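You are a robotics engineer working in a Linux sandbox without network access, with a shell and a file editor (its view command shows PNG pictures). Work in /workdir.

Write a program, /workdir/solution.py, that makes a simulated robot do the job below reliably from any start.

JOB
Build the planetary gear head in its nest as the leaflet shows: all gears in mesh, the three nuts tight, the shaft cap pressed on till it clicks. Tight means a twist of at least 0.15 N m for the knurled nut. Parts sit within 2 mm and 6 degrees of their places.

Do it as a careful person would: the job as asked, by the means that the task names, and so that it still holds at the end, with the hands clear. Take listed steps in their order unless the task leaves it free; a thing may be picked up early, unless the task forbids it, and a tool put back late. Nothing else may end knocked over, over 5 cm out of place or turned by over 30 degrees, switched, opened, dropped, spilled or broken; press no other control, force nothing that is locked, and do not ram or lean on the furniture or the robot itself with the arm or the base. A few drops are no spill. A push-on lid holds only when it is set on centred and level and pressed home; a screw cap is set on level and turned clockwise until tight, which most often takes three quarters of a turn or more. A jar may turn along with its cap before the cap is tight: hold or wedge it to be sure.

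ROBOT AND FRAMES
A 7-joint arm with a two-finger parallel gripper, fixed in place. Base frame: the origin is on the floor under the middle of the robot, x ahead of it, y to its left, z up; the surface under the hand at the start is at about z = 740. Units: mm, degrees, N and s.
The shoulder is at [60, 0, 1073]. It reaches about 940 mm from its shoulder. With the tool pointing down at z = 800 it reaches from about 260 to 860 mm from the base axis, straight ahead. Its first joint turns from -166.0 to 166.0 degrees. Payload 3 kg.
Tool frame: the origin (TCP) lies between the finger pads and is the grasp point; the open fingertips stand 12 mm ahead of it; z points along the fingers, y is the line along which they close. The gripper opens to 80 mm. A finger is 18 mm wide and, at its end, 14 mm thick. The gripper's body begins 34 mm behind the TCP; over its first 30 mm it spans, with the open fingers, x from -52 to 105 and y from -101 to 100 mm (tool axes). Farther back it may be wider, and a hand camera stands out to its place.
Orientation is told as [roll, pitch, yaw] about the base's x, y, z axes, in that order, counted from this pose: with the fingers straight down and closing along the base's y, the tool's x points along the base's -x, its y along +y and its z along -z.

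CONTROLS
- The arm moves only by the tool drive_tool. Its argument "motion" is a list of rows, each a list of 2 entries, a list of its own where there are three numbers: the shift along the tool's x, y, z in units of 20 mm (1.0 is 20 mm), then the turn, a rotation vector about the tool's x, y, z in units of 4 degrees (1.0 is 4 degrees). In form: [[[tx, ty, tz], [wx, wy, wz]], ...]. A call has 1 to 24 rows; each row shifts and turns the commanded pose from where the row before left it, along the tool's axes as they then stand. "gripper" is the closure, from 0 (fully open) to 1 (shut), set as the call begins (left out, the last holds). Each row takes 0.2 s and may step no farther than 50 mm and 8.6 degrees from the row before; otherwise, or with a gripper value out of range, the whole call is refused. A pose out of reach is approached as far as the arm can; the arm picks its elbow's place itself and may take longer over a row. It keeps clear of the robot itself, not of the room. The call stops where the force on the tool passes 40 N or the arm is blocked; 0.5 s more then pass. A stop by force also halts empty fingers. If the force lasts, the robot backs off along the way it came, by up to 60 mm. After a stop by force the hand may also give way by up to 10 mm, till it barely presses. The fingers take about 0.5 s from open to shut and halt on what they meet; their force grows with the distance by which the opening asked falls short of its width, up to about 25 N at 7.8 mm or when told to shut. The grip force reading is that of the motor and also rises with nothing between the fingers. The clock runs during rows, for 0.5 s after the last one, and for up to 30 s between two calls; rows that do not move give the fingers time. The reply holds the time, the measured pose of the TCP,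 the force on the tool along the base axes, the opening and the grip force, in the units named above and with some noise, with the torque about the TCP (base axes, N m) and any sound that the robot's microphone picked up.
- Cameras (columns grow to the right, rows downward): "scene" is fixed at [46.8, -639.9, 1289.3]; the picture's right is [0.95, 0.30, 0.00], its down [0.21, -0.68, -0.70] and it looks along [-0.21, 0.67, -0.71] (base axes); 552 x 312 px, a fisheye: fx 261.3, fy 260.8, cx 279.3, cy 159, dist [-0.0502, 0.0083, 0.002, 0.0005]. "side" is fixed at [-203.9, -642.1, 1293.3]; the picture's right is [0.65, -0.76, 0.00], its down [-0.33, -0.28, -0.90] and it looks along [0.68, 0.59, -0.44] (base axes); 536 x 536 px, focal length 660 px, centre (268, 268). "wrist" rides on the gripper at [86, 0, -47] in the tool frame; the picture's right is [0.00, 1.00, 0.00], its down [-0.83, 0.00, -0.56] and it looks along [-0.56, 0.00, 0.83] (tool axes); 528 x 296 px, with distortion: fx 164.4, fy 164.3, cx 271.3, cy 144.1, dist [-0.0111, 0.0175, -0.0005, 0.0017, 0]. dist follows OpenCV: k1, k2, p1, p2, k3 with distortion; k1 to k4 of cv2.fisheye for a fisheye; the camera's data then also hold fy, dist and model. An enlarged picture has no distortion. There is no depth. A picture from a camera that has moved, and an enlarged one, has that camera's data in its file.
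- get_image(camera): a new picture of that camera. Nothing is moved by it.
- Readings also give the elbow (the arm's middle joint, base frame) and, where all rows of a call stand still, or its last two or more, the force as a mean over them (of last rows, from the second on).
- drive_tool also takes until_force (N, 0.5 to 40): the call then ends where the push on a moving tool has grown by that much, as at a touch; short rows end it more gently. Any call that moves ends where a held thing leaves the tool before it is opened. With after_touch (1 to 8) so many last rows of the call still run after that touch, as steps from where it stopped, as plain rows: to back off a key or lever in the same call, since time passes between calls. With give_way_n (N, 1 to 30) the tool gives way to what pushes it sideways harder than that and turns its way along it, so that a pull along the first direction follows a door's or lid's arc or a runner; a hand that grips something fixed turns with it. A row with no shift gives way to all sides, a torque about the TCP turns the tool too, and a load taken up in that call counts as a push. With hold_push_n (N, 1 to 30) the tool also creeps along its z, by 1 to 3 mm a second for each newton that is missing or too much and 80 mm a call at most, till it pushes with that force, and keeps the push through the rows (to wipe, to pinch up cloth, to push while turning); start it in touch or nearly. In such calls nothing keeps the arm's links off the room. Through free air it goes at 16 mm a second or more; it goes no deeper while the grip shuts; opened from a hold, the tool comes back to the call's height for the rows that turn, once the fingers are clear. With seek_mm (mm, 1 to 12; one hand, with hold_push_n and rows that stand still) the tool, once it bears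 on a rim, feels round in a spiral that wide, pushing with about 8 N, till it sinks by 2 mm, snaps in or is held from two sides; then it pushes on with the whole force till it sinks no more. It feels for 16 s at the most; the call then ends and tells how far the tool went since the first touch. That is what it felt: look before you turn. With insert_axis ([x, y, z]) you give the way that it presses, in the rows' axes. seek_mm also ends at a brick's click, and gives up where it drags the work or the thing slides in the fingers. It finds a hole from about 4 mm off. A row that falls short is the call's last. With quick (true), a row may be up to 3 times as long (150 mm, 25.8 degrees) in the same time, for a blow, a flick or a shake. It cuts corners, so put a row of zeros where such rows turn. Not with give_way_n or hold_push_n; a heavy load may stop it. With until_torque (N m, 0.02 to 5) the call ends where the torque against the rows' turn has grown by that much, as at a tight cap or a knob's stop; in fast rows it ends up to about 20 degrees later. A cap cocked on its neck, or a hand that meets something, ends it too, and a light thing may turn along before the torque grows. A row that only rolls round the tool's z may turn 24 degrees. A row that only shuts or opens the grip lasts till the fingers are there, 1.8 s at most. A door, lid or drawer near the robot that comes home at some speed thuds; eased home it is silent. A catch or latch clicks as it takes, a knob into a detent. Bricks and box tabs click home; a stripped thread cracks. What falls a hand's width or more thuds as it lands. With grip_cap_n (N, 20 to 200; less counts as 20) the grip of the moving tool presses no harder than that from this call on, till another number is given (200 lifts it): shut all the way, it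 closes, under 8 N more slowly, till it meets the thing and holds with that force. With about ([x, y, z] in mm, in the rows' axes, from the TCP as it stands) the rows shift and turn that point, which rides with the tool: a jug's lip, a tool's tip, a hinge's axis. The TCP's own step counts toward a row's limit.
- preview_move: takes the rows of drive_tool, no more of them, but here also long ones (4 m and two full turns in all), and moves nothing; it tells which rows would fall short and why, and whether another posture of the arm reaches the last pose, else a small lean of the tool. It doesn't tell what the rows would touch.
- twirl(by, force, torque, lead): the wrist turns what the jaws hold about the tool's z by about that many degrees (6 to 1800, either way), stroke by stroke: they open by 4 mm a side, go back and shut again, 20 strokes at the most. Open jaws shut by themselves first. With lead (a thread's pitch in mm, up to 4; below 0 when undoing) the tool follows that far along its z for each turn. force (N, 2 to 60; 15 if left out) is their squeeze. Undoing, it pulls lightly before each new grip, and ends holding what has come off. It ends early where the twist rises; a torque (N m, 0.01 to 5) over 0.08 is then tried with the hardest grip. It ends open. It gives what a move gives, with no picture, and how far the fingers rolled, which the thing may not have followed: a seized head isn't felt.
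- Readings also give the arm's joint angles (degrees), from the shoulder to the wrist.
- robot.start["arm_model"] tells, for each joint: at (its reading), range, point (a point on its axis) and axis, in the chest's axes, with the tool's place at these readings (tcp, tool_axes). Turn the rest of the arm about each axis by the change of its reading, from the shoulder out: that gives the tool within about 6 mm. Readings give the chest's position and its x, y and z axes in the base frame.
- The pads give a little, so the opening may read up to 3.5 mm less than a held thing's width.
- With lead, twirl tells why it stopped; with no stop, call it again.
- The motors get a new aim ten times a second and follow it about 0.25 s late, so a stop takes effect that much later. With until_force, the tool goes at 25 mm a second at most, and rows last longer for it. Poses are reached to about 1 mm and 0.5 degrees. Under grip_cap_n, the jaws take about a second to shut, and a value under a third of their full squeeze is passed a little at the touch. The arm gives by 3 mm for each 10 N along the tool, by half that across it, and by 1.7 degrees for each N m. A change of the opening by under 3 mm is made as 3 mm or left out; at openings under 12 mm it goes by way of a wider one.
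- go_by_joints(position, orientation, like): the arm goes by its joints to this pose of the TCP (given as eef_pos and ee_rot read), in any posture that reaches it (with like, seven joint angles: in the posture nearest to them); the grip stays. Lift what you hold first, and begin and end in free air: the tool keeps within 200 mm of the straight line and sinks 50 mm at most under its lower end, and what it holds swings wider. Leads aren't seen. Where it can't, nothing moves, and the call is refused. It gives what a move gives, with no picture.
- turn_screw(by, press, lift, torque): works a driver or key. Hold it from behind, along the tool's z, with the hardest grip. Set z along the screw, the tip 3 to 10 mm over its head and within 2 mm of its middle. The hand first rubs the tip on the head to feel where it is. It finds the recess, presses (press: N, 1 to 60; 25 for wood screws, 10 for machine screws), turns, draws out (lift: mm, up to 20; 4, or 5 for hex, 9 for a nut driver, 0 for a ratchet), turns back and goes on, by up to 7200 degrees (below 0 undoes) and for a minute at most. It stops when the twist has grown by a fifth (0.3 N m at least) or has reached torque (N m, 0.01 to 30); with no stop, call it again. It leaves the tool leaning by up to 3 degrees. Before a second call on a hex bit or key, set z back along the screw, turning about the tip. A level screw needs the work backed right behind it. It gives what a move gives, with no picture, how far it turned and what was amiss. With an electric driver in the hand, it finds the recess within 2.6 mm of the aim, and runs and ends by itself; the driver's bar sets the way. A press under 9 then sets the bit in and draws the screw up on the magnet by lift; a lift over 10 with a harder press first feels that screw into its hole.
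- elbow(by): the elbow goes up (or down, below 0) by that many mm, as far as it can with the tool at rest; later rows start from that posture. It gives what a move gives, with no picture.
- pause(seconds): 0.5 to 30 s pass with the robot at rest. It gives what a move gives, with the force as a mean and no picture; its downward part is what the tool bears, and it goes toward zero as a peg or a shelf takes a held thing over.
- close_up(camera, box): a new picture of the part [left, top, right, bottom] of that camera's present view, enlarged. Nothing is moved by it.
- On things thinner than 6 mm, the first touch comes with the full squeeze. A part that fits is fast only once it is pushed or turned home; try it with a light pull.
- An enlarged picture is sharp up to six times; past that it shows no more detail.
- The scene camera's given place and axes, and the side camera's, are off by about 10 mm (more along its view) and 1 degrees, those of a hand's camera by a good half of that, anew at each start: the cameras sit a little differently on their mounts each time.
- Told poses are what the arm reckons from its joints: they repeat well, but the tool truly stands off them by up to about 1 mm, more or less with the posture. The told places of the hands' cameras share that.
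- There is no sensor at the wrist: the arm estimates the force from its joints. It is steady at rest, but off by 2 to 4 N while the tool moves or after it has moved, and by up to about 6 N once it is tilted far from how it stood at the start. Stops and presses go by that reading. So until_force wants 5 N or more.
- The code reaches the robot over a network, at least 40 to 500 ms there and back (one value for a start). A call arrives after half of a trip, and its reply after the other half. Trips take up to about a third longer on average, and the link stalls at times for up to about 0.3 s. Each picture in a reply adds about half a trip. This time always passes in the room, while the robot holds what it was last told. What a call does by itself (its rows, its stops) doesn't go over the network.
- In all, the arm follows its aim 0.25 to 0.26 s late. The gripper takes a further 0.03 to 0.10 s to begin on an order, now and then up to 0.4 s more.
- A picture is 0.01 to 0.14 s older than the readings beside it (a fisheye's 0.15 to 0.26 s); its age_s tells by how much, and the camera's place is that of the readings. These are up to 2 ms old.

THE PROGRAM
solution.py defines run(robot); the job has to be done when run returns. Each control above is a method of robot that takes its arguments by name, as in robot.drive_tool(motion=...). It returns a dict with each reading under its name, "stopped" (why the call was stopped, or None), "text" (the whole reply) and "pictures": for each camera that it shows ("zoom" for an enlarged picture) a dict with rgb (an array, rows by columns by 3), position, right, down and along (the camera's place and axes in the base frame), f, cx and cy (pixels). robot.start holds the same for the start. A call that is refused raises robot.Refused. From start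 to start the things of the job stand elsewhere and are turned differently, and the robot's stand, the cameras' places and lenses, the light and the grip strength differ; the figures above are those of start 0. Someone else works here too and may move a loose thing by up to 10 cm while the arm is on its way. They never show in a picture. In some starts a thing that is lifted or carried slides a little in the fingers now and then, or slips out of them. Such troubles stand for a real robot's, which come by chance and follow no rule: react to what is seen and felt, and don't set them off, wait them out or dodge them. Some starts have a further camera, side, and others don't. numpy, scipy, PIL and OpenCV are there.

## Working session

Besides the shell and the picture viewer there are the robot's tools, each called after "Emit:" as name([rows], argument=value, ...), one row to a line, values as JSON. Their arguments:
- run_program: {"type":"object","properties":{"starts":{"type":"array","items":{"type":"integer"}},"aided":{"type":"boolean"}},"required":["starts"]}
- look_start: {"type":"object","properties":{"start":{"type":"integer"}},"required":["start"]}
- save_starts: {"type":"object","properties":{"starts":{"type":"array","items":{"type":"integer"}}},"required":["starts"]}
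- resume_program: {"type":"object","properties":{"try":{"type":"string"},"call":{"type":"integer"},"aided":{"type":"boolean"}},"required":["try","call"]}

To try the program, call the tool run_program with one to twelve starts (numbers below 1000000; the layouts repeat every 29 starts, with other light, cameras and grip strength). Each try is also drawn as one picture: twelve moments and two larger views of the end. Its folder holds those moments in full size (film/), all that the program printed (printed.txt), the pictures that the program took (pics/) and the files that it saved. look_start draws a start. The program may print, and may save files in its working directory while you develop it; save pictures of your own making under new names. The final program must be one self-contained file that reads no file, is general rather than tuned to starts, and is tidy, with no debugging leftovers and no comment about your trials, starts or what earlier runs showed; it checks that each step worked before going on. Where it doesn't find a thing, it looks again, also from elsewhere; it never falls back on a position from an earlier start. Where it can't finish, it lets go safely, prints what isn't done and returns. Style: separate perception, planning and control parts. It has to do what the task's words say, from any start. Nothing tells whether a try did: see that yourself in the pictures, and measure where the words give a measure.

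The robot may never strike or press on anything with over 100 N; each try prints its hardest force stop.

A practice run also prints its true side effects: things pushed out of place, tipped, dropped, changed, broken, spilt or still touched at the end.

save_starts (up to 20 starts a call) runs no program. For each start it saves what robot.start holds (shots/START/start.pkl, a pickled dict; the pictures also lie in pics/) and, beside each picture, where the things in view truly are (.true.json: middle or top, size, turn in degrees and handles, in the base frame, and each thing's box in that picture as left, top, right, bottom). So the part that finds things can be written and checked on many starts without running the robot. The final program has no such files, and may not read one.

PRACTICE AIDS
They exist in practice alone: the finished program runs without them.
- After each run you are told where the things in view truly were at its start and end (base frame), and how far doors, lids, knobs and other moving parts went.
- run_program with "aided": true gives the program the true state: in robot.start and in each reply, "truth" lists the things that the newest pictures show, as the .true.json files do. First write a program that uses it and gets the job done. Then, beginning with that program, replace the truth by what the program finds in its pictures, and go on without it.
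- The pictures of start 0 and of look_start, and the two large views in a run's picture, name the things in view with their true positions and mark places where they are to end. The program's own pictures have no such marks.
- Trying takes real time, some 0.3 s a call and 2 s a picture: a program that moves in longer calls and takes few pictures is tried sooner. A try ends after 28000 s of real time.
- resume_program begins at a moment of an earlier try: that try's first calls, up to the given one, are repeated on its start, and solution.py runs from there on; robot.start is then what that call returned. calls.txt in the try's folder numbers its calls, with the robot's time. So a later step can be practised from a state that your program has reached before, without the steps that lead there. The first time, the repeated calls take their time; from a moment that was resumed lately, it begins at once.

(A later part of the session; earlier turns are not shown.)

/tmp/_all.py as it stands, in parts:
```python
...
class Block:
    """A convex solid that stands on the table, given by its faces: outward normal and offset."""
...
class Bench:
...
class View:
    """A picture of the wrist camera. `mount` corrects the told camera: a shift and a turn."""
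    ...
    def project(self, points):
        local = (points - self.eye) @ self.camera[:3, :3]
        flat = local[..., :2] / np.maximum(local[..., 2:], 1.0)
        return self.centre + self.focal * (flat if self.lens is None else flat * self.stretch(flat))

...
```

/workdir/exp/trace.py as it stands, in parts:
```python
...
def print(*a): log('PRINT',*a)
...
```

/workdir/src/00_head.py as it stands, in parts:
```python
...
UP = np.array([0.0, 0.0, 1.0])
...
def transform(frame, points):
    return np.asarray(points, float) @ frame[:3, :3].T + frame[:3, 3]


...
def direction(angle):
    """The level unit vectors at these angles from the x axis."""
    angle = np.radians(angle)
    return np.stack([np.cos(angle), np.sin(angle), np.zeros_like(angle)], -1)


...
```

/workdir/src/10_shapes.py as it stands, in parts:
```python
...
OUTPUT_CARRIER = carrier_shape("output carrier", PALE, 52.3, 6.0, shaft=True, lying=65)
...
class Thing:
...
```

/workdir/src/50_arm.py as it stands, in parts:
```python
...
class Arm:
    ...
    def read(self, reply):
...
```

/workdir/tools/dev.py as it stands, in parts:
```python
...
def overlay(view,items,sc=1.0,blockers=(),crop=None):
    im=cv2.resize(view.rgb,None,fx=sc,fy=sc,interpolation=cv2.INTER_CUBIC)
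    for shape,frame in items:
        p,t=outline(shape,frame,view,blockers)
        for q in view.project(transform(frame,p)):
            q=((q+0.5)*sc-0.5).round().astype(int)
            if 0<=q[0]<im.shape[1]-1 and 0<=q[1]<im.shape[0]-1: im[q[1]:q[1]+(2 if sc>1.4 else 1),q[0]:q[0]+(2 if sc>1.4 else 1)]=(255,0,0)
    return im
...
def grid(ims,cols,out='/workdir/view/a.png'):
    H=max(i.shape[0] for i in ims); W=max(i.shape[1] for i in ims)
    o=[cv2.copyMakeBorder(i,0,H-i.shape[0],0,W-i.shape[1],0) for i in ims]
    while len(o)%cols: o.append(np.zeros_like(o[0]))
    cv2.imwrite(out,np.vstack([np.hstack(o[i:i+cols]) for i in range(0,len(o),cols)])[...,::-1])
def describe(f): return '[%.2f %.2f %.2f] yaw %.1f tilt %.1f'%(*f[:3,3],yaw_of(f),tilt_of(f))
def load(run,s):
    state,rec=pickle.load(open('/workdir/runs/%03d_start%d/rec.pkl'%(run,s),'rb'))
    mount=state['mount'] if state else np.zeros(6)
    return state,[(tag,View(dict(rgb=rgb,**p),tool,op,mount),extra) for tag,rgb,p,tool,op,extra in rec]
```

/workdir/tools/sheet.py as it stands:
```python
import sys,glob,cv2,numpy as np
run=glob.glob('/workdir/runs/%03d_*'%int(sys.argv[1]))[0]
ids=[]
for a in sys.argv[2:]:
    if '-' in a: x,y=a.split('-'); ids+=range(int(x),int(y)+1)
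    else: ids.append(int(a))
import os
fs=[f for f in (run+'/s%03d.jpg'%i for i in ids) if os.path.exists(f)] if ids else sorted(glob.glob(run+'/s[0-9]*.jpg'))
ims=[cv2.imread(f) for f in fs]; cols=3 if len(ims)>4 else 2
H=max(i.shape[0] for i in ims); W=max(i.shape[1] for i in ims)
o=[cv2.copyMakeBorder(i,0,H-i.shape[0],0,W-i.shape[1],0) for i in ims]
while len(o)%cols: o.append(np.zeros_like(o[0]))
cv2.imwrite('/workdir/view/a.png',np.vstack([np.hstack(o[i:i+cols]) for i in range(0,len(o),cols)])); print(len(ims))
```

```bash
cd /workdir && ls runs/027_start0 | head -5; wc runs/027_start0/out.txt; grep -v '^    \.' runs/027_start0/out.txt | cut -c1-200 | head -230
```

```text
calls.txt
film
film.png
out.txt
pics
  1929  25498 141354 runs/027_start0/out.txt
   #2 go_by n0 position orientation like t1 [459.7 -4.9 1079.9] [0.0 -0.2 -0.6] F[2 0 -1] w80.0 g0 J3=0 J7=-0 
  leaflet ('[230.19 7.93 0.00] yaw 7.7 tilt 0.0', np.float64(218.0))
   #15 elbow n0 by=200 t23 [555.2 180.2 924.5] [-0.1 0.3 13.3] F[1 -1 -2] w80.0 g0 J3=17 J7=10 out of reach, approached as far as the arm can: row 1
   #22 elbow n0 by=200 t30 [496.2 104.3 903.9] [0.0 -0.2 13.3] F[2 -3 -2] w80.0 g0 J3=14 J7=0 out of reach, approached as far as the arm can: row 1
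   #26 elbow n0 by=200 t36 [454.1 130.4 873.7] [-0.1 -0.1 103.8] F[2 -1 -1] w80.0 g0 J3=19 J7=-86 out of reach, approached as far as the arm can: row 1
   #30 elbow n0 by=200 t40 [427.0 94.2 874.4] [0.2 -0.4 -176.7] F[2 0 -2] w80.0 g0 J3=14 J7=-170 out of reach, approached as far as the arm can: row 1
  cal [ 2.53 -2.37 -2.59 -0.33  0.09  0.04] [461.14 99.09 740.00] yaw 0.1 tilt 0.0 ['0.98', '0.97', '0.88', '0.94', '0.95', '0.96', '0.98'] [[-0.0, -0.0, 0.1], [0.1, -0.0, 0.0], [0.0, 0.4, 0.7], [0.0,
  leaflet ('[231.20 8.92 0.00] yaw 7.6 tilt 0.0', np.float64(219.0))
> survey fn [461.14  99.09 740.  ] (320.00, 230.00)
   #34 elbow n0 by=200 t48 [408.6 97.2 987.2] [-0.2 19.9 143.3] F[1 -3 -2] w80.0 g0 J3=12 J7=-109 out of reach, approached as far as the arm can: row 1
  patches 11
  shot 1 scan
  identify scan [616.34 153.13] -> output flange [607.63 150.39 740.00] yaw 64.5 tilt 0.0
  identify scan [588.49 254.86] -> holder [581.88 245.22 740.00] yaw -93.3 tilt 0.0
  identify scan [489.93 243.15] -> tall ring gear [486.10 225.23 740.00] yaw -156.9 tilt 0.0
  identify scan [469.87 -37.69] -> output carrier [468.72 -22.77 740.00] yaw 77.6 tilt 0.0
  identify scan [375.53 -82.71] -> stage carrier [379.93 -75.26 740.00] yaw 98.2 tilt 0.0
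  identify scan [558.55 -54.29] -> None
  shot 2 id scan
  identify scan [345.09 147.9 ] -> bearing [347.94 145.26 740.00] yaw 0.0 tilt 0.0
  identify scan [604.34  55.81] -> nylon planet gear [601.58 56.28 740.00] yaw -0.0 tilt 0.0
  identify scan [ 278.64 -194.88] -> knurled nut [286.86 -182.40 740.00] yaw 0.0 tilt 0.0
  identify scan [ 405.65 -235.79] -> knurled nut [408.82 -222.01 740.00] yaw 0.0 tilt 0.0
  identify scan [347.25   8.78] -> knurled nut [353.00 11.31 740.00] yaw -0.0 tilt 0.0
   #49 elbow n0 by=200 t70 [503.0 483.8 986.0] [-0.1 20.2 88.4] F[2 0 -2] w80.0 g0 J3=18 J7=-29 out of reach, approached as far as the arm can: row 1
  patches 4
  shot 3 scan
  identify scan [611.94 495.49] -> bearing [609.43 493.25 740.00] yaw 0.0 tilt 0.0
  identify scan [555.6 572.8] -> steel planet gear [554.41 567.96 740.00] yaw -0.0 tilt 0.0
  identify scan [664.85 407.73] -> steel planet gear [660.66 407.70 740.00] yaw -0.0 tilt 0.0
  identify scan [379.21 328.54] -> steel planet gear [383.69 331.18 740.00] yaw -0.0 tilt 0.0
   #58 elbow n0 by=200 t83 [558.6 -293.5 983.9] [0.5 20.2 -30.0] F[2 0 2] w80.0 g0 J3=-17 J7=-5 out of reach, approached as far as the arm can: row 1
  patches 5
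  shot 4 scan
  identify scan [ 600.19 -286.  ] -> input flange [599.05 -286.29 740.00] yaw -147.5 tilt 0.0
  identify scan [580.19 -53.37] -> short ring gear [576.79 -67.76 740.00] yaw 7.9 tilt 0.0
  identify scan [ 489.9  -408.74] -> nylon planet gear [490.56 -405.44 740.00] yaw -0.0 tilt 0.0
  identify scan [ 502.95 -226.35] -> shaft cap [503.10 -227.38 740.00] yaw -0.0 tilt 0.0
  identify scan [ 442.47 -192.71] -> input pinion [450.69 -201.63 740.00] yaw -0.0 tilt 0.0
  patches 0
  shot 5 scan
   #72 elbow n0 by=200 t108 [429.4 594.0 1004.7] [0.0 19.7 -122.0] F[1 0 0] w80.0 g0 J3=29 J7=-168 out of reach, approached as far as the arm can: row 1
  patches 0
  shot 6 scan
   #76 elbow n0 by=200 t115 [356.9 304.7 986.1] [0.1 20.2 174.7] F[1 -1 0] w80.0 g0 J3=24 J7=-112 out of reach, approached as far as the arm can: row 1
  patches 0
  shot 7 scan
  patches 1
  shot 8 scan
  identify scan [ 296.22 -259.88] -> nylon planet gear [302.31 -257.43 740.00] yaw -0.0 tilt 0.0
> touch_nest
   #84 drive n1 gripp=1 t125 [476.2 -121.0 986.6] [0.1 20.2 112.9] F[1 -1 -2] w0.0 g20 J3=-4 J7=-102 
   #87 drive n24 until=6 t137 [461.3 98.5 786.9] [0.0 0.2 113.0] F[-1 0 0] w0.0 g20 J3=2 J7=-96 stopped in row 21: the force on the tool changed by as much as was asked; the commanded pose now lies on
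     tips 0.9 
  cal [ 2.53 -1.76 -3.32 -0.3   0.09  0.04] [461.14 99.08 740.90] yaw 0.1 tilt 0.0 ['0.98', '0.98', '0.88', '0.95', '0.95', '0.96', '0.98'] [[0.0, -0.0, 0.1], [0.1, -0.0, 0.0], [-0.0, 0.4, 0.8], [0.0,
==== STEP output flange/0 call 88 real 111
  plan (grip(300.0, -44.5) lean 0, True) heading 4
   #89 drive n1 gripp=0.7 t140 [461.0 98.5 806.8] [0.0 0.2 113.0] F[2 -1 -2] w23.9 g0 J3=3 J7=-97 
> look_closely output flange [607.63 150.39 740.90] yaw 64.5 tilt 0.0 4.48
  identify look_closely [622.4 151.1] -> output flange [607.35 150.15 740.90] yaw 64.6 tilt 0.0
  shot 9 id look_closely
  plan (grip(300.0, -44.5) lean 0, True) heading 5
> pick output flange [607.35 150.15 740.90] yaw 64.6 tilt 0.0 view grip(300.0, -44.5) lean 0
  measure output flange [607.24 150.13 741.18] yaw 64.6 tilt 0.0 moved [-0.11 -0.02  0.28] score 0.69
  shot 10 measure
   #97 drive n7 until=8 t156 [562.8 146.0 803.4] [0.1 0.1 4.7] F[3 -1 -1] w23.9 g0 J3=-2 J7=10 
     tips 16.5 
   #98 drive n1 gripp=1 t157 [562.8 146.3 803.5] [0.0 0.2 4.8] F[2 -1 -1] w5.9 g25 J3=-2 J7=10 
  shut [-44.96  -0.23  62.17] change [-0.14 -0.23 -0.  ] [ 0.   -0.   -0.32] score 0.76 
  shot 11 shut
> insert output flange/0 [461.14 99.08 774.90] yaw 120.1 tilt 0.0
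  held output flange [-44.23  -0.21  62.36] change [0.73 0.01 0.19] [-0.03  0.28 -0.11] score 0.77 
  shot 12 held
   #106 drive n8 until=7 t169 [438.7 60.9 837.4] [-0.1 -0.1 59.7] F[0 0 1] w5.9 g25 J3=-4 J7=-51 stopped in row 8: the force on the tool changed by as much as was asked; the commanded pose now lies on
     tips 50.5 load [0.21 -0.06 0.22] yaw 119.9 tilt 0.1
   #107 drive n1 gripp=0.75 t170 [438.6 60.9 837.4] [-0.1 -0.1 59.7] F[0 0 1] w19.9 g0 J3=-4 J7=-51 
   #111 drive n1 gripp=0 t179 [473.1 120.4 881.2] [-0.1 -0.1 59.7] F[0 -2 1] w79.6 g0 J3=-0 J7=-44 
  seated output flange [-0.20 0.58 0.53] yaw 0.1 tilt 0.3 score 0.72
  shot 13 seated
==== STEP bearing/0 call 112 real 140
  plan (grip(30.0, -2.0) lean 0, True) heading 30
   #113 drive n1 gripp=0.475 t180 [473.1 120.4 881.1] [-0.1 -0.1 59.7] F[0 -2 1] w41.6 g0 J3=-0 J7=-44 
> look_closely bearing [347.94 145.26 740.90] yaw 0.0 tilt 0.0 30.00
  identify look_closely [348.17 145.47] -> bearing [347.82 145.81 740.90] yaw 0.0 tilt 0.0
  shot 14 id look_closely
  plan (grip(30.0, -2.0) lean 0, True) heading 30
> pick bearing [347.82 145.81 740.90] yaw 0.0 tilt 0.0 view grip(30.0, -2.0) lean 0
  measure bearing [347.81 145.82 740.63] yaw -0.0 tilt 0.0 moved [-0.01  0.01 -0.27] score 0.74
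  shot 15 measure
   #121 drive n4 until=8 t191 [345.6 144.1 753.9] [-0.1 0.1 30.0] F[2 -1 1] w41.6 g0 J3=-2 J7=4 
     tips -33.0 
   #122 drive n1 gripp=1 t192 [345.9 144.2 754.2] [0.0 0.1 30.0] F[2 -1 1] w31.1 g25 J3=-2 J7=4 
  shut [-2.96 -0.74 13.56] change [-0.48 -0.74 -0.  ] [ 0. -0.  0.] score 0.63 
  shot 16 shut
> insert bearing/0 [461.14 99.08 785.90] yaw 30.1 tilt 0.0
  held bearing [-2.77 -0.56 13.8 ] change [0.19 0.17 0.24] [ 0.05 -0.02 -0.  ] score 0.43 
  shot 17 held
   #134 drive n4 until=7 t210 [459.7 96.8 805.0] [-0.2 0.0 59.9] F[-1 0 3] w31.1 g25 J3=-1 J7=-46 
     tips 18.1 load [0.48 -0.19 16.31] yaw 29.9 tilt 0.3
   #135 drive n1 gripp=0.5 t211 [460.1 96.8 805.0] [-0.1 0.0 59.9] F[-1 -1 5] w40.1 g0 J3=-0 J7=-46 stopped in row 1: the force on the tool passed its limit at 40 N (the readings are from after the st
> press_home bearing/0 [461.14 99.08 785.90] yaw 30.1 tilt 0.0 (15, 28)
   #139 drive n1 gripp=0.812 t216 [459.7 97.2 864.7] [-0.1 0.0 59.9] F[1 0 0] w15.1 g0 J3=-0 J7=-46 
   #141 drive n10 until=6 t221 [460.5 97.2 813.3] [-0.2 0.0 59.9] F[0 -2 1] w15.1 g0 J3=-0 J7=-46 stopped in row 6: the force on the tool changed by as much as was asked; the commanded pose now lies o
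     tips 26.4 
   #142 drive n12 hold_=15 t224 [460.6 97.6 810.4] [-0.3 -0.1 59.9] F[-1 -1 14] w14.9 g0 J3=-0 J7=-46 
     tips 23.5 
   #143 drive n12 hold_=28 t227 [460.8 97.9 807.7] [-0.1 -0.1 59.9] F[-5 -1 26] w15.1 g0 J3=0 J7=-46 
     tips 20.8 
   #144 drive n7  t228 [461.0 97.8 807.9] [-0.1 0.1 59.9] F[-1 -2 1] w15.1 g0 J3=0 J7=-46 stopped in row 2: the force on the tool passed its limit at 59 N (the readings are from after the stop); the c
  pressed True
   #147 drive n1 gripp=0 t232 [473.7 120.3 881.5] [-0.1 0.0 59.9] F[-1 -1 -1] w79.8 g0 J3=2 J7=-43 
  seated bearing [-0.05 -0.30 0.11] yaw 0.0 tilt 0.2 score 0.89
  shot 18 seated
==== STEP output carrier/0 call 148 real 201
  plan (grip(0.0, 2.0) lean 0, True) heading 78
   #149 drive n1 gripp=0.188 t234 [473.7 120.3 881.5] [-0.1 0.0 59.9] F[-1 -1 -1] w64.7 g0 J3=2 J7=-43 
> look_closely output carrier [468.72 -22.77 740.90] yaw 77.6 tilt 0.0 77.59
  identify look_closely [466.13 -12.35] -> output carrier [468.62 -23.16 740.90] yaw 76.8 tilt 0.0
  shot 19 id look_closely
  plan (grip(0.0, 2.0) lean 0, True) heading 77
> pick output carrier [468.62 -23.16 740.90] yaw 76.8 tilt 0.0 view grip(0.0, 2.0) lean 0
  measure output carrier [468.41 -23.18 741.32] yaw 77.6 tilt 0.0 moved [-0.21 -0.01  0.42] score 0.42
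  shot 20 measure
   #157 drive n8 until=8 t247 [469.0 -21.1 793.7] [0.1 -0.1 77.5] F[2 0 -1] w64.7 g0 J3=-6 J7=-86 
     tips 6.8 
   #158 drive n1 gripp=1 t248 [468.9 -21.1 793.6] [0.1 -0.1 77.5] F[2 0 -1] w55.2 g24 J3=-6 J7=-86 
  shut [ 3.31 -0.71 52.28] change [ 1.09 -0.62 -0.  ] [-0.    0.   -0.06] score 0.59 
  shot 21 shut
> insert output carrier/0 [461.14 99.08 749.90] yaw 0.1 tilt 0.0
  held output carrier [ 3.8  -0.66 50.87] change [ 0.49  0.04 -1.4 ] [ 0.08  0.41 -0.11] score 0.47 
  shot 22 held
   #165 drive n24 until=7 t258 [464.7 99.7 848.2] [0.4 -0.4 -0.2] F[2 0 0] w55.0 g25 J3=-0 J7=13 stopped in row 4: the force on the tool changed by as much as was asked; the commanded pose now lies on
     tips 61.3 load [0.12 0.32 22.40] yaw 0.0 tilt 0.2
   #166 drive n24 hold_=8 t263 [465.6 100.1 848.4] [0.4 -0.6 -0.1] F[1 -2 6] w55.0 g25 J3=-0 J7=13 
     tips 61.5 load [1.20 0.71 22.59] yaw 0.1 tilt 0.2
   #167 drive n24 until=7 t264 [465.8 100.1 848.4] [0.3 -0.4 -0.2] F[1 -3 -1] w55.0 g25 J3=-0 J7=13 stopped in row 3: the force on the tool changed by as much as was asked; the commanded pose now lies
     tips 61.5 load [1.22 0.63 22.60] yaw 0.0 tilt 0.2
   #168 drive n24 hold_=8 t269 [464.2 99.6 816.8] [0.2 -0.4 -0.2] F[-2 -2 0] w55.0 g24 J3=-0 J7=14 
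     tips 29.9 load [-0.38 0.04 -9.00] yaw 0.0 tilt 0.1
   #169 drive n12 until=7 t272 [463.6 99.5 805.8] [0.3 -0.3 -0.2] F[-6 -2 -1] w55.0 g25 J3=0 J7=13 stopped in row 9: the force on the tool changed by as much as was asked; the commanded pose now lies 
     tips 18.9 load [-1.07 0.03 -20.00] yaw 0.0 tilt 0.2
   #170 drive n24 hold_=8 t277 [463.6 99.6 802.5] [0.3 -0.3 -0.2] F[-8 -3 7] w55.0 g24 J3=0 J7=13 
     tips 15.6 load [-1.07 0.13 -23.30] yaw 0.0 tilt 0.2
   #171 drive n3 until=7 t278 [463.6 99.6 802.4] [0.3 -0.3 -0.2] F[-3 -3 1] w55.0 g25 J3=0 J7=13 stopped in row 3: the force on the tool changed by as much as was asked; the commanded pose now lies on
     tips 15.5 load [-1.07 0.13 -23.40] yaw 0.0 tilt 0.2
  held output carrier [ 6.2  -0.04 50.94] change [2.4  0.62 0.07] [-0.2   2.68  0.65] score 0.53 
  shot 23 held
   #182 drive n24 until=7 t296 [464.7 99.1 847.9] [-0.1 -3.1 0.4] F[1 0 -2] w55.0 g24 J3=-0 J7=16 stopped in row 4: the force on the tool changed by as much as was asked; the commanded pose now lies o
     tips 61.0 load [0.13 -0.14 21.80] yaw -0.0 tilt 0.1
   #183 drive n24 hold_=8 t302 [465.7 99.5 823.4] [-0.2 -3.0 0.4] F[-4 -2 6] w55.0 g24 J3=-1 J7=16 
     tips 36.5 load [1.04 0.17 -2.70] yaw -0.1 tilt 0.2
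   #184 drive n17 until=7 t303 [465.6 99.6 823.2] [-0.1 -3.1 0.4] F[1 0 -1] w55.0 g25 J3=-1 J7=16 stopped in row 3: the force on the tool changed by as much as was asked; the commanded pose now lies o
     tips 36.3 load [1.03 0.36 -2.90] yaw -0.0 tilt 0.1
   #185 drive n24 hold_=8 t308 [464.7 99.5 815.3] [-0.1 -3.1 0.4] F[-8 0 6] w55.0 g25 J3=-0 J7=16 
     tips 28.4 load [0.13 0.26 -10.80] yaw -0.0 tilt 0.1
   #186 drive n11 until=7 t311 [463.7 99.6 802.7] [-0.2 -2.8 0.5] F[-4 0 1] w55.0 g24 J3=-1 J7=16 stopped in row 9: the force on the tool changed by as much as was asked; the commanded pose now lies o
     tips 15.8 load [-1.14 0.27 -23.39] yaw 0.0 tilt 0.4
   #187 drive n24 hold_=8 t316 [464.6 99.5 802.6] [0.0 -3.1 0.5] F[-9 1 7] w54.8 g25 J3=-1 J7=16 
     tips 15.7 load [0.03 0.35 -23.50] yaw 0.1 tilt 0.1
   #188 drive n3 until=7 t317 [464.6 99.4 802.6] [0.0 -3.2 0.5] F[-4 2 2] w54.8 g24 J3=-1 J7=16 stopped in row 3: the force on the tool changed by as much as was asked; the commanded pose now lies on 
     tips 15.7 load [0.12 0.25 -23.51] yaw 0.1 tilt 0.0
! insert the output carrier does not slide into its place
PRINT the output carrier does not slide into its place; trying again
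> recover output carrier the output carrier does not slide into its place
> set_down
   #191 elbow n0 by=200 t326 [491.8 382.4 873.6] [-0.1 -3.2 86.2] F[2 -4 -2] w54.6 g24 J3=19 J7=-40 out of reach, approached as far as the arm can: row 1
  held output carrier [ 8.83  0.41 52.44] change [2.63 0.45 1.5 ] [-0.23  3.62  0.92] score 0.43 
  shot 24 held
   #195 drive n10 until=6 t332 [491.0 382.1 793.3] [-0.4 -7.1 87.2] F[0 -3 2] w54.6 g24 J3=17 J7=-40 stopped in row 9: the force on the tool changed by as much as was asked; the commanded pose now lie
     tips 6.4 load [29.95 280.72 -34.73] yaw 85.8 tilt 0.3
   #196 drive n1 gripp=0.188 t332 [491.0 382.1 793.2] [-0.4 -7.1 87.2] F[0 -3 1] w64.9 g0 J3=18 J7=-40 
   #199 elbow n0 by=200 t336 [491.1 381.7 836.7] [-0.4 -7.1 87.2] F[0 -1 -2] w64.9 g0 J3=20 J7=-42 out of reach, approached as far as the arm can: row 1
> survey fn [491.2 381.7 813.6] (320.00)
   #201 drive n1 gripp=0 t338 [490.9 382.0 823.4] [-0.1 -6.6 87.5] F[0 -2 -1] w79.8 g0 J3=20 J7=-41 
  plan (grip(0.0, 2.0) lean 0, True) heading 86
   #202 drive n1 gripp=0.188 t340 [490.9 381.9 823.4] [-0.1 -6.6 87.5] F[0 -2 -1] w64.9 g0 J3=20 J7=-41 
> look_closely output carrier [490.82 379.67 740.90] yaw 85.9 tilt 0.0 85.87
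   #204 elbow n0 by=200 t343 [495.8 440.7 843.7] [-0.1 0.1 86.4] F[0 -1 0] w64.9 g0 J3=17 J7=-32 out of reach, approached as far as the arm can: row 1
  identify look_closely [492.59 389.81] -> output carrier [490.87 377.83 740.90] yaw 79.7 tilt 0.0
  shot 25 id look_closely
  plan (grip(0.0, 2.0) lean 0, True) heading 80
> pick output carrier [490.87 377.83 740.90] yaw 79.7 tilt 0.0 view grip(0.0, 2.0) lean 0
   #208 elbow n0 by=200 t348 [490.7 379.9 843.6] [0.1 0.1 79.6] F[0 0 -1] w64.9 g0 J3=16 J7=-30 out of reach, approached as far as the arm can: row 1
  measure output carrier [490.81 377.82 741.14] yaw 79.7 tilt 0.0 moved [-0.05 -0.02  0.24] score 0.52
  shot 26 measure
   #212 drive n8 until=8 t353 [491.1 379.8 794.5] [0.1 0.1 79.6] F[-1 -2 0] w64.9 g0 J3=14 J7=-28 
     tips 7.6 
   #213 drive n1 gripp=1 t354 [491.2 379.8 794.4] [0.0 0.1 79.6] F[0 -2 1] w55.4 g25 J3=14 J7=-28 
  shut [ 3.17 -0.52 53.26] change [ 1.24 -0.52  0.  ] [-0.   -0.    0.18] score 0.52 
  shot 27 shut
> insert output carrier/0 [461.14 99.08 749.90] yaw 0.1 tilt 0.0
  held output carrier [ 2.69 -0.36 53.01] change [-0.48  0.17 -0.26] [-0.03 -0.14 -0.11] score 0.55 
  shot 28 held
   #224 drive n24 until=7 t375 [463.4 99.8 815.6] [0.0 0.4 0.0] F[-1 0 -2] w55.4 g25 J3=1 J7=14 
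   #225 drive n10 until=7 t377 [463.6 99.6 804.9] [0.0 0.4 0.1] F[0 -2 1] w55.4 g25 J3=1 J7=14 stopped in row 10: the force on the tool changed by as much as was asked; the commanded pose now lies on 
     tips 18.0 load [-0.60 0.15 -22.99] yaw 0.1 tilt 0.2
   #226 drive n24 hold_=8 t383 [463.7 99.6 804.4] [0.1 0.3 0.0] F[-2 -2 6] w55.4 g25 J3=1 J7=14 
     tips 17.5 load [-0.40 0.25 -23.49] yaw -0.0 tilt 0.1
   #227 drive n3 until=7 t384 [463.8 99.5 803.8] [0.0 0.4 0.0] F[0 0 2] w55.6 g25 J3=1 J7=14 stopped in row 3: the force on the tool changed by as much as was asked; the commanded pose now lies on the
     tips 16.9 load [-0.40 0.06 -24.09] yaw -0.0 tilt 0.2
   #228 drive n1 gripp=0.213 t385 [463.8 99.5 803.8] [0.0 0.4 0.1] F[1 1 0] w63.4 g0 J3=1 J7=14 
   #232 drive n1 gripp=0 t392 [486.4 99.4 881.2] [0.0 0.4 0.1] F[-2 -1 -2] w80.0 g0 J3=2 J7=13 
  seated output carrier [-0.17 0.99 1.90] yaw 1.0 tilt 0.9 score 0.50
  shot 29 seated
> press_home output carrier/0 [461.14 99.08 749.90] yaw 0.1 tilt 0.0 (12)
   #236 drive n1 gripp=1 t396 [461.1 99.7 865.6] [0.1 0.0 19.9] F[0 -2 0] w0.0 g20 J3=2 J7=-6 
   #239 drive n24 until=6 t404 [461.6 99.3 829.6] [0.1 0.1 19.9] F[0 -2 2] w0.0 g20 J3=2 J7=-6 
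   #240 drive n12 until=6 t407 [461.2 99.3 815.1] [0.1 0.1 19.9] F[0 1 -1] w0.0 g20 J3=2 J7=-5 stopped in row 11: the force on the tool changed by as much as was asked; the commanded pose now lies on 
     tips 28.2 
   #241 drive n12 hold_=12 t410 [461.0 99.2 814.0] [0.1 0.2 19.9] F[-5 -1 11] w0.0 g20 J3=2 J7=-5 
     tips 27.1 
  pressed True
   #245 drive n1 gripp=0 t416 [485.1 107.8 880.0] [0.1 0.0 19.9] F[-2 -1 0] w79.8 g0 J3=3 J7=-6 
  seated output carrier [-0.57 0.10 1.64] yaw -0.1 tilt 0.3 score 0.65
  shot 30 seated
PRINT the output carrier is not seen in its seat; trying again
> recover output carrier the output carrier is not seen in its seat
> survey fn [485.1 107.8 880. ] (320.00)
  patches 0
  shot 31 scan
   #253 elbow n0 by=200 t428 [558.9 -322.8 985.8] [-0.2 19.9 -73.6] F[1 1 -1] w79.8 g0 J3=-20 J7=27 out of reach, approached as far as the arm can: row 1
  patches 0
  shot 32 scan
   #258 elbow n0 by=200 t441 [499.3 490.8 989.2] [-0.3 19.9 -132.0] F[0 -1 0] w79.8 g0 J3=13 J7=-175 out of reach, approached as far as the arm can: row 1
  patches 0
  shot 33 scan
   #263 elbow n0 by=200 t451 [681.1 -310.4 1003.4] [0.0 20.0 153.5] F[0 -1 0] w79.8 g0 J3=-17 J7=-187 out of reach, approached as far as the arm can: row 1
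  patches 0
  shot 34 scan
   #267 elbow n0 by=200 t457 [472.4 -83.7 985.3] [-0.2 20.4 117.0] F[1 -2 0] w79.8 g0 J3=-18 J7=-96 out of reach, approached as far as the arm can: row 1
```

```bash
cd /workdir && grep -E '#(135|143|144) ' runs/027_start0/out.txt; sed -n '134,146p' runs/027_start0/calls.txt | cut -c1-300; grep -E '^(PRINT|====|END)' runs/027_start0/out.txt; python3 tools/sheet.py 27 20-23 28-30
```

```text
   #135 drive n1 gripp=0.5 t211 [460.1 96.8 805.0] [-0.1 0.0 59.9] F[-1 -1 5] w40.1 g0 J3=-0 J7=-46 stopped in row 1: the force on the tool passed its limit at 40 N (the readings are from after the stop); the commanded pose is now the measured one
   #143 drive n12 hold_=28 t227 [460.8 97.9 807.7] [-0.1 -0.1 59.9] F[-5 -1 26] w15.1 g0 J3=0 J7=-46 
   #144 drive n7  t228 [461.0 97.8 807.9] [-0.1 0.1 59.9] F[-1 -2 1] w15.1 g0 J3=0 J7=-46 stopped in row 2: the force on the tool passed its limit at 59 N (the readings are from after the stop); the commanded pose is now the measured one
134 210.5 s drive_tool
135 211.3 s drive_tool
136 212.8 s drive_tool
137 214.5 s drive_tool
138 215.5 s drive_tool
139 216.4 s drive_tool
140 219.6 s drive_tool
141 221.4 s drive_tool
142 224.4 s drive_tool
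143 227.3 s drive_tool
144 228.2 s drive_tool
145 230.2 s drive_tool
146 231.1 s drive_tool
==== STEP output flange/0 call 88 real 111
==== STEP bearing/0 call 112 real 140
==== STEP output carrier/0 call 148 real 201
PRINT the output carrier does not slide into its place; trying again
PRINT the output carrier is not seen in its seat; trying again
PRINT no output carrier is to be seen; trying again
PRINT no output carrier is to be seen; trying again
PRINT no output carrier is to be seen; trying again
PRINT no output carrier is to be seen; trying again
PRINT no output carrier is to be seen; trying again
PRINT Stopped: the output carrier did not go in. Not built in: output carrier, tall ring gear, steel planet gear, steel planet gear, steel planet gear, stage carrier, short ring gear, nylon planet gear, nylon planet gear, nylon planet gear, input pinion, input flange, knurled nut, knurled nut, knurled nut, bearing, shaft cap.
END real 2020 cpu 227
7
```

View /workdir/view/a.png

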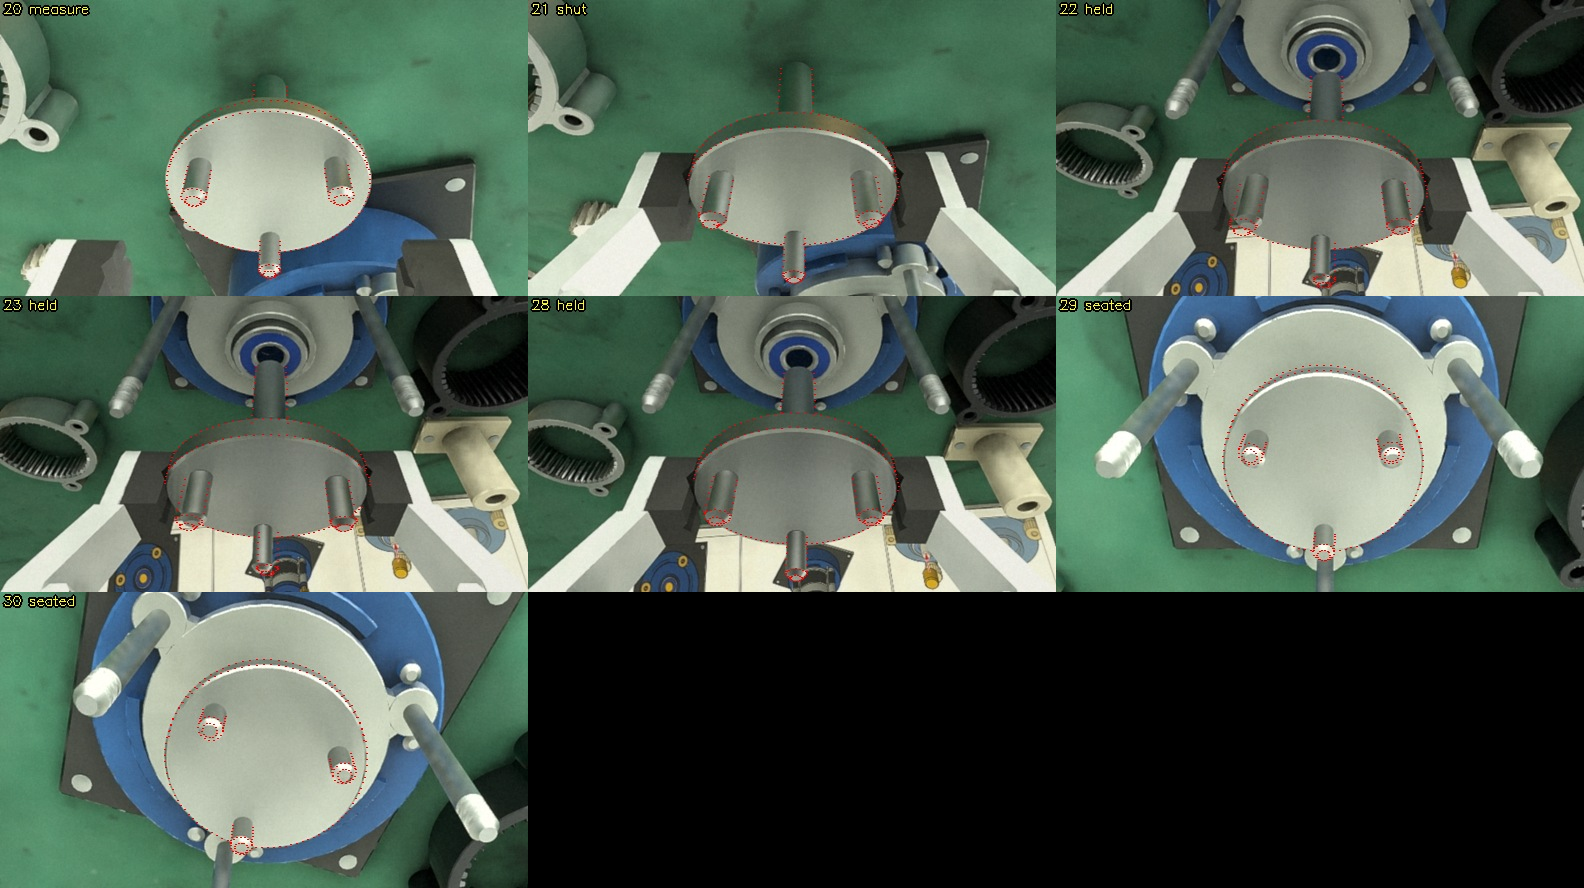

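```bash
cd /workdir && cat >> tools/dev.py <<'E'

SHAPES={s.name:s for s in list(globals().values()) if isinstance(s,Shape)}
class Rec: pass
def records(run,s=None,tags=None):
    d=glob.glob('/workdir/runs/%03d_start%s'%(run,'*' if s is None else s))[0]
    with open(d+'/rec.pkl','rb') as f:
        while True:
            try: tag,shot,views,extra,b=pickle.load(f)
            except EOFError: return
            if tags and tag not in tags: continue
            r=Rec(); r.tag,r.shot,r.extra,r.mat,r.dir=tag,shot,extra,b['mat'],d
            r.views=[View(dict(rgb=cv2.imdecode(np.frombuffer(v[0],np.uint8),1),**v[1]),v[2],v[3],v[4]) for v in views]; r.mount=views[0][4]
            T=lambda L:[Thing(SHAPES[n],f) for n,f in L]
            blocks=[]
            for n,o in b['blocks']:
                k=Block.__new__(Block); k.normals,k.offsets=n,o; blocks.append(k)
            r.bench=Bench(b['table'],b['nest'],blocks,T(b['fixed']),T(b['loose']),[SHAPES[n] for n in b['wanted']])
            yield r
def cropped(view,items,pts,sc=3,blockers=()):
    im=overlay(view,items,sc,blockers); q=view.project(pts)*sc
    lo=np.maximum(q.min(0),0).astype(int); hi=q.max(0).astype(int)
    return im[lo[1]:hi[1],lo[0]:hi[0]]
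E
cat > tools/c1.py <<'E'
exec(open('/workdir/tools/dev.py').read())
ims=[]
for r in records(27,0,('measure','seated','shut')):
    if r.extra[0]!='output carrier': continue
    print(r.tag,r.shot,describe(r.extra[1]))
    if r.shot in (26,30):
        f=r.extra[1]
        for v in r.views:
            t=Thing(OUTPUT_CARRIER,f)
            pts=transform(f,np.concatenate([31*direction(np.arange(0,360,20))+z*UP for z in (45,64)]))
            ims.append(cropped(v,[(t.shape,f)],pts,3)); ims.append(cropped(v,[],pts,3))
grid(ims[2:],2)
E
python3 tools/c1.py
```

```text
measure 20 [468.62 -23.16 740.90] yaw 76.8 tilt 0.0
shut 21 [468.43 -23.18 741.32] yaw 77.6 tilt 0.0
measure 26 [490.87 377.83 740.90] yaw 79.7 tilt 0.0
shut 27 [490.84 377.81 741.14] yaw 79.7 tilt 0.0
seated 29 [461.14 99.08 749.90] yaw 0.1 tilt 0.0
seated 30 [461.14 99.08 749.90] yaw 0.1 tilt 0.0
```

View /workdir/view/a.png

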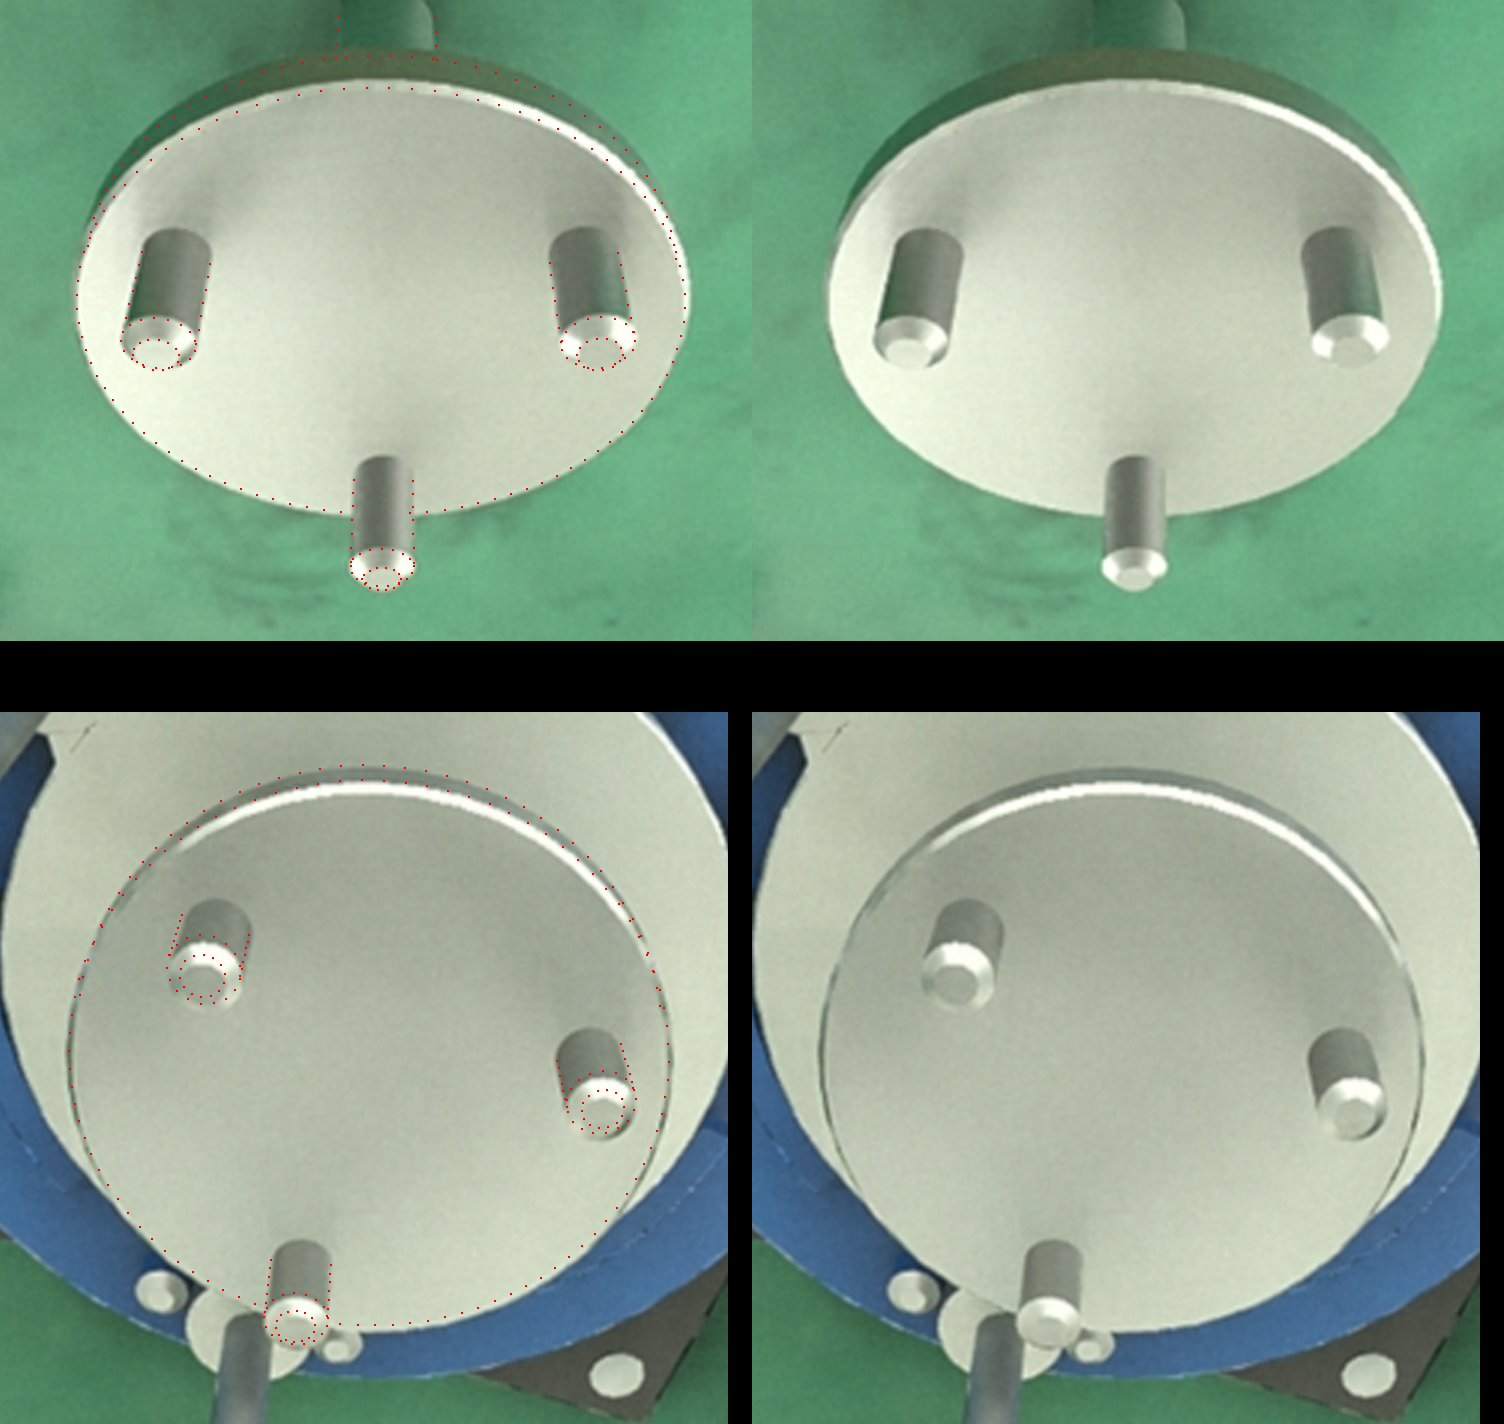

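```bash
cd /workdir && grep -h -A2 -E 'hold_[a-z_]*=(2[0-9]|30)' runs/0[01]*/out.txt runs/02[0-5]*/out.txt 2>/dev/null | cut -c1-260 | head -40; grep -l "passed its limit" runs/*/out.txt | head -20; cat runs/027_start0/printed.txt | tail -5; ls runs/027_start0 | grep -v '^s[0-9]'
```

```text
   #54 drive n10 hold_=20 t80 [465.8 99.0 807.8] [0.1 -0.1 0.0] F[-3 -1 19] w0.0 g20 J7=28 
press 20 tips at 21.8 [-2.82 -1.17 18.62]
   #55 drive n10 hold_=25 t83 [465.8 99.0 807.8] [0.0 -0.1 0.0] F[-5 -2 25] w0.0 g20 J7=29 
press 25 tips at 21.8 [-4.64 -1.58 24.78]
   #56 drive n10 hold_=30 t86 [465.8 99.0 807.8] [0.0 -0.2 0.0] F[-6 -2 30] w0.0 g19 J7=29 
press 30 tips at 21.8 [-6.03 -1.96 29.75]
   #57 drive n10 hold_=30 t88 [465.8 99.0 807.8] [0.0 -0.2 0.0] F[-6 -2 30] w0.0 g19 J7=29 
press 30 tips at 21.8 [-6.13 -2.02 30.21]
    .58 drive n3  t89 [465.2 98.6 817.9] [0.0 -0.2 0.0] F[0 0 -1] w0.0 g20 J7=26 
--
   #49 drive n10 hold_=28 t75 [465.0 97.2 807.8] [0.0 -0.1 0.1] F[-4 -2 24] w0.0 g20 J7=29 
press 28 tips at 21.8 [-3.94 -2.37 23.65]
    .50 drive n3  t76 [464.0 97.1 817.7] [0.0 0.0 0.0] F[-1 0 -3] w0.0 g20 J7=27 
--
   #48 drive n12 hold_=28 t75 [464.4 96.9 813.0] [0.0 -0.5 -0.2] F[-8 0 26] w0.0 g20 J7=27 
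press 28 tips at 27.0 [-7.6  -0.4  26.27]
    .49 drive n3  t76 [464.6 96.8 833.9] [0.0 -0.1 -0.2] F[1 -2 -2] w0.0 g19 J7=22 
--
   #59 drive n12 hold_=20 t93 [462.1 99.2 807.8] [0.0 -0.1 0.0] F[-5 -3 18] w14.1 g0 J7=28 
press 20 tips at 21.8 [-4.94 -2.7  18.11]
   #60 drive n12 hold_=25 t96 [462.1 99.2 807.8] [0.0 -0.2 0.0] F[-7 -3 25] w14.1 g0 J7=28 
press 25 tips at 21.8 [-6.99 -3.14 24.72]
   #61 drive n12 hold_=30 t99 [462.1 99.2 807.8] [0.0 -0.2 0.0] F[-8 -3 30] w14.1 g0 J7=28 
press 30 tips at 21.8 [-8.36 -3.44 29.89]
    .62 drive n3  t100 [462.6 99.3 827.2] [0.0 -0.1 -0.1] F[0 0 -2] w14.1 g0 J7=24 
--
   #60 drive n12 hold_=28 t97 [462.9 98.9 807.9] [0.0 -0.1 0.2] F[-5 -1 26] w15.1 g0 J7=29 
press 28 tips at 21.9 [-5.09 -1.44 26.25]
    .61 drive n3  t98 [462.1 99.2 827.7] [0.0 -0.1 0.2] F[0 0 1] w15.1 g0 J7=24 
--
   #160 drive n7 hold_=20 t385 [452.3 -203.8 784.9] [-0.3 0.2 89.8] F[-2 1 17] w16.4 g25 J7=-114 
press 20 784.9 [-2.28  0.63 16.57]
inhand cap20 [-1.62 -0.44  8.31] turn [-0.11 -0.08  0.  ] planned [-0.11  0.28 14.84] agree 0.81 phase 0.0
--
   #162 drive n7 hold_=25 t387 [452.4 -203.9 784.8] [-0.4 0.2 89.8] F[-4 2 24] w16.4 g25 J7=-114 
press 25 784.8 [-3.93  1.81 24.03]
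inhand cap25 [-1.64 -0.54  8.15] turn [-0.13 -0.02  0.  ] planned [-0.11  0.28 14.84] agree 0.80 phase 0.0
--
   #164 drive n7 hold_=30 t390 [452.8 -204.1 784.8] [-0.4 0.2 89.8] F[-5 2 30] w16.4 g26 J7=-114 
press 30 784.8 [-5.01  2.46 29.52]
runs/011_start0/out.txt
runs/017_start0/out.txt
runs/020_start0/out.txt
runs/027_start0/out.txt
calls.txt
film
film.png
out.txt
pics
printed.txt
rec.pkl
solution.py
```

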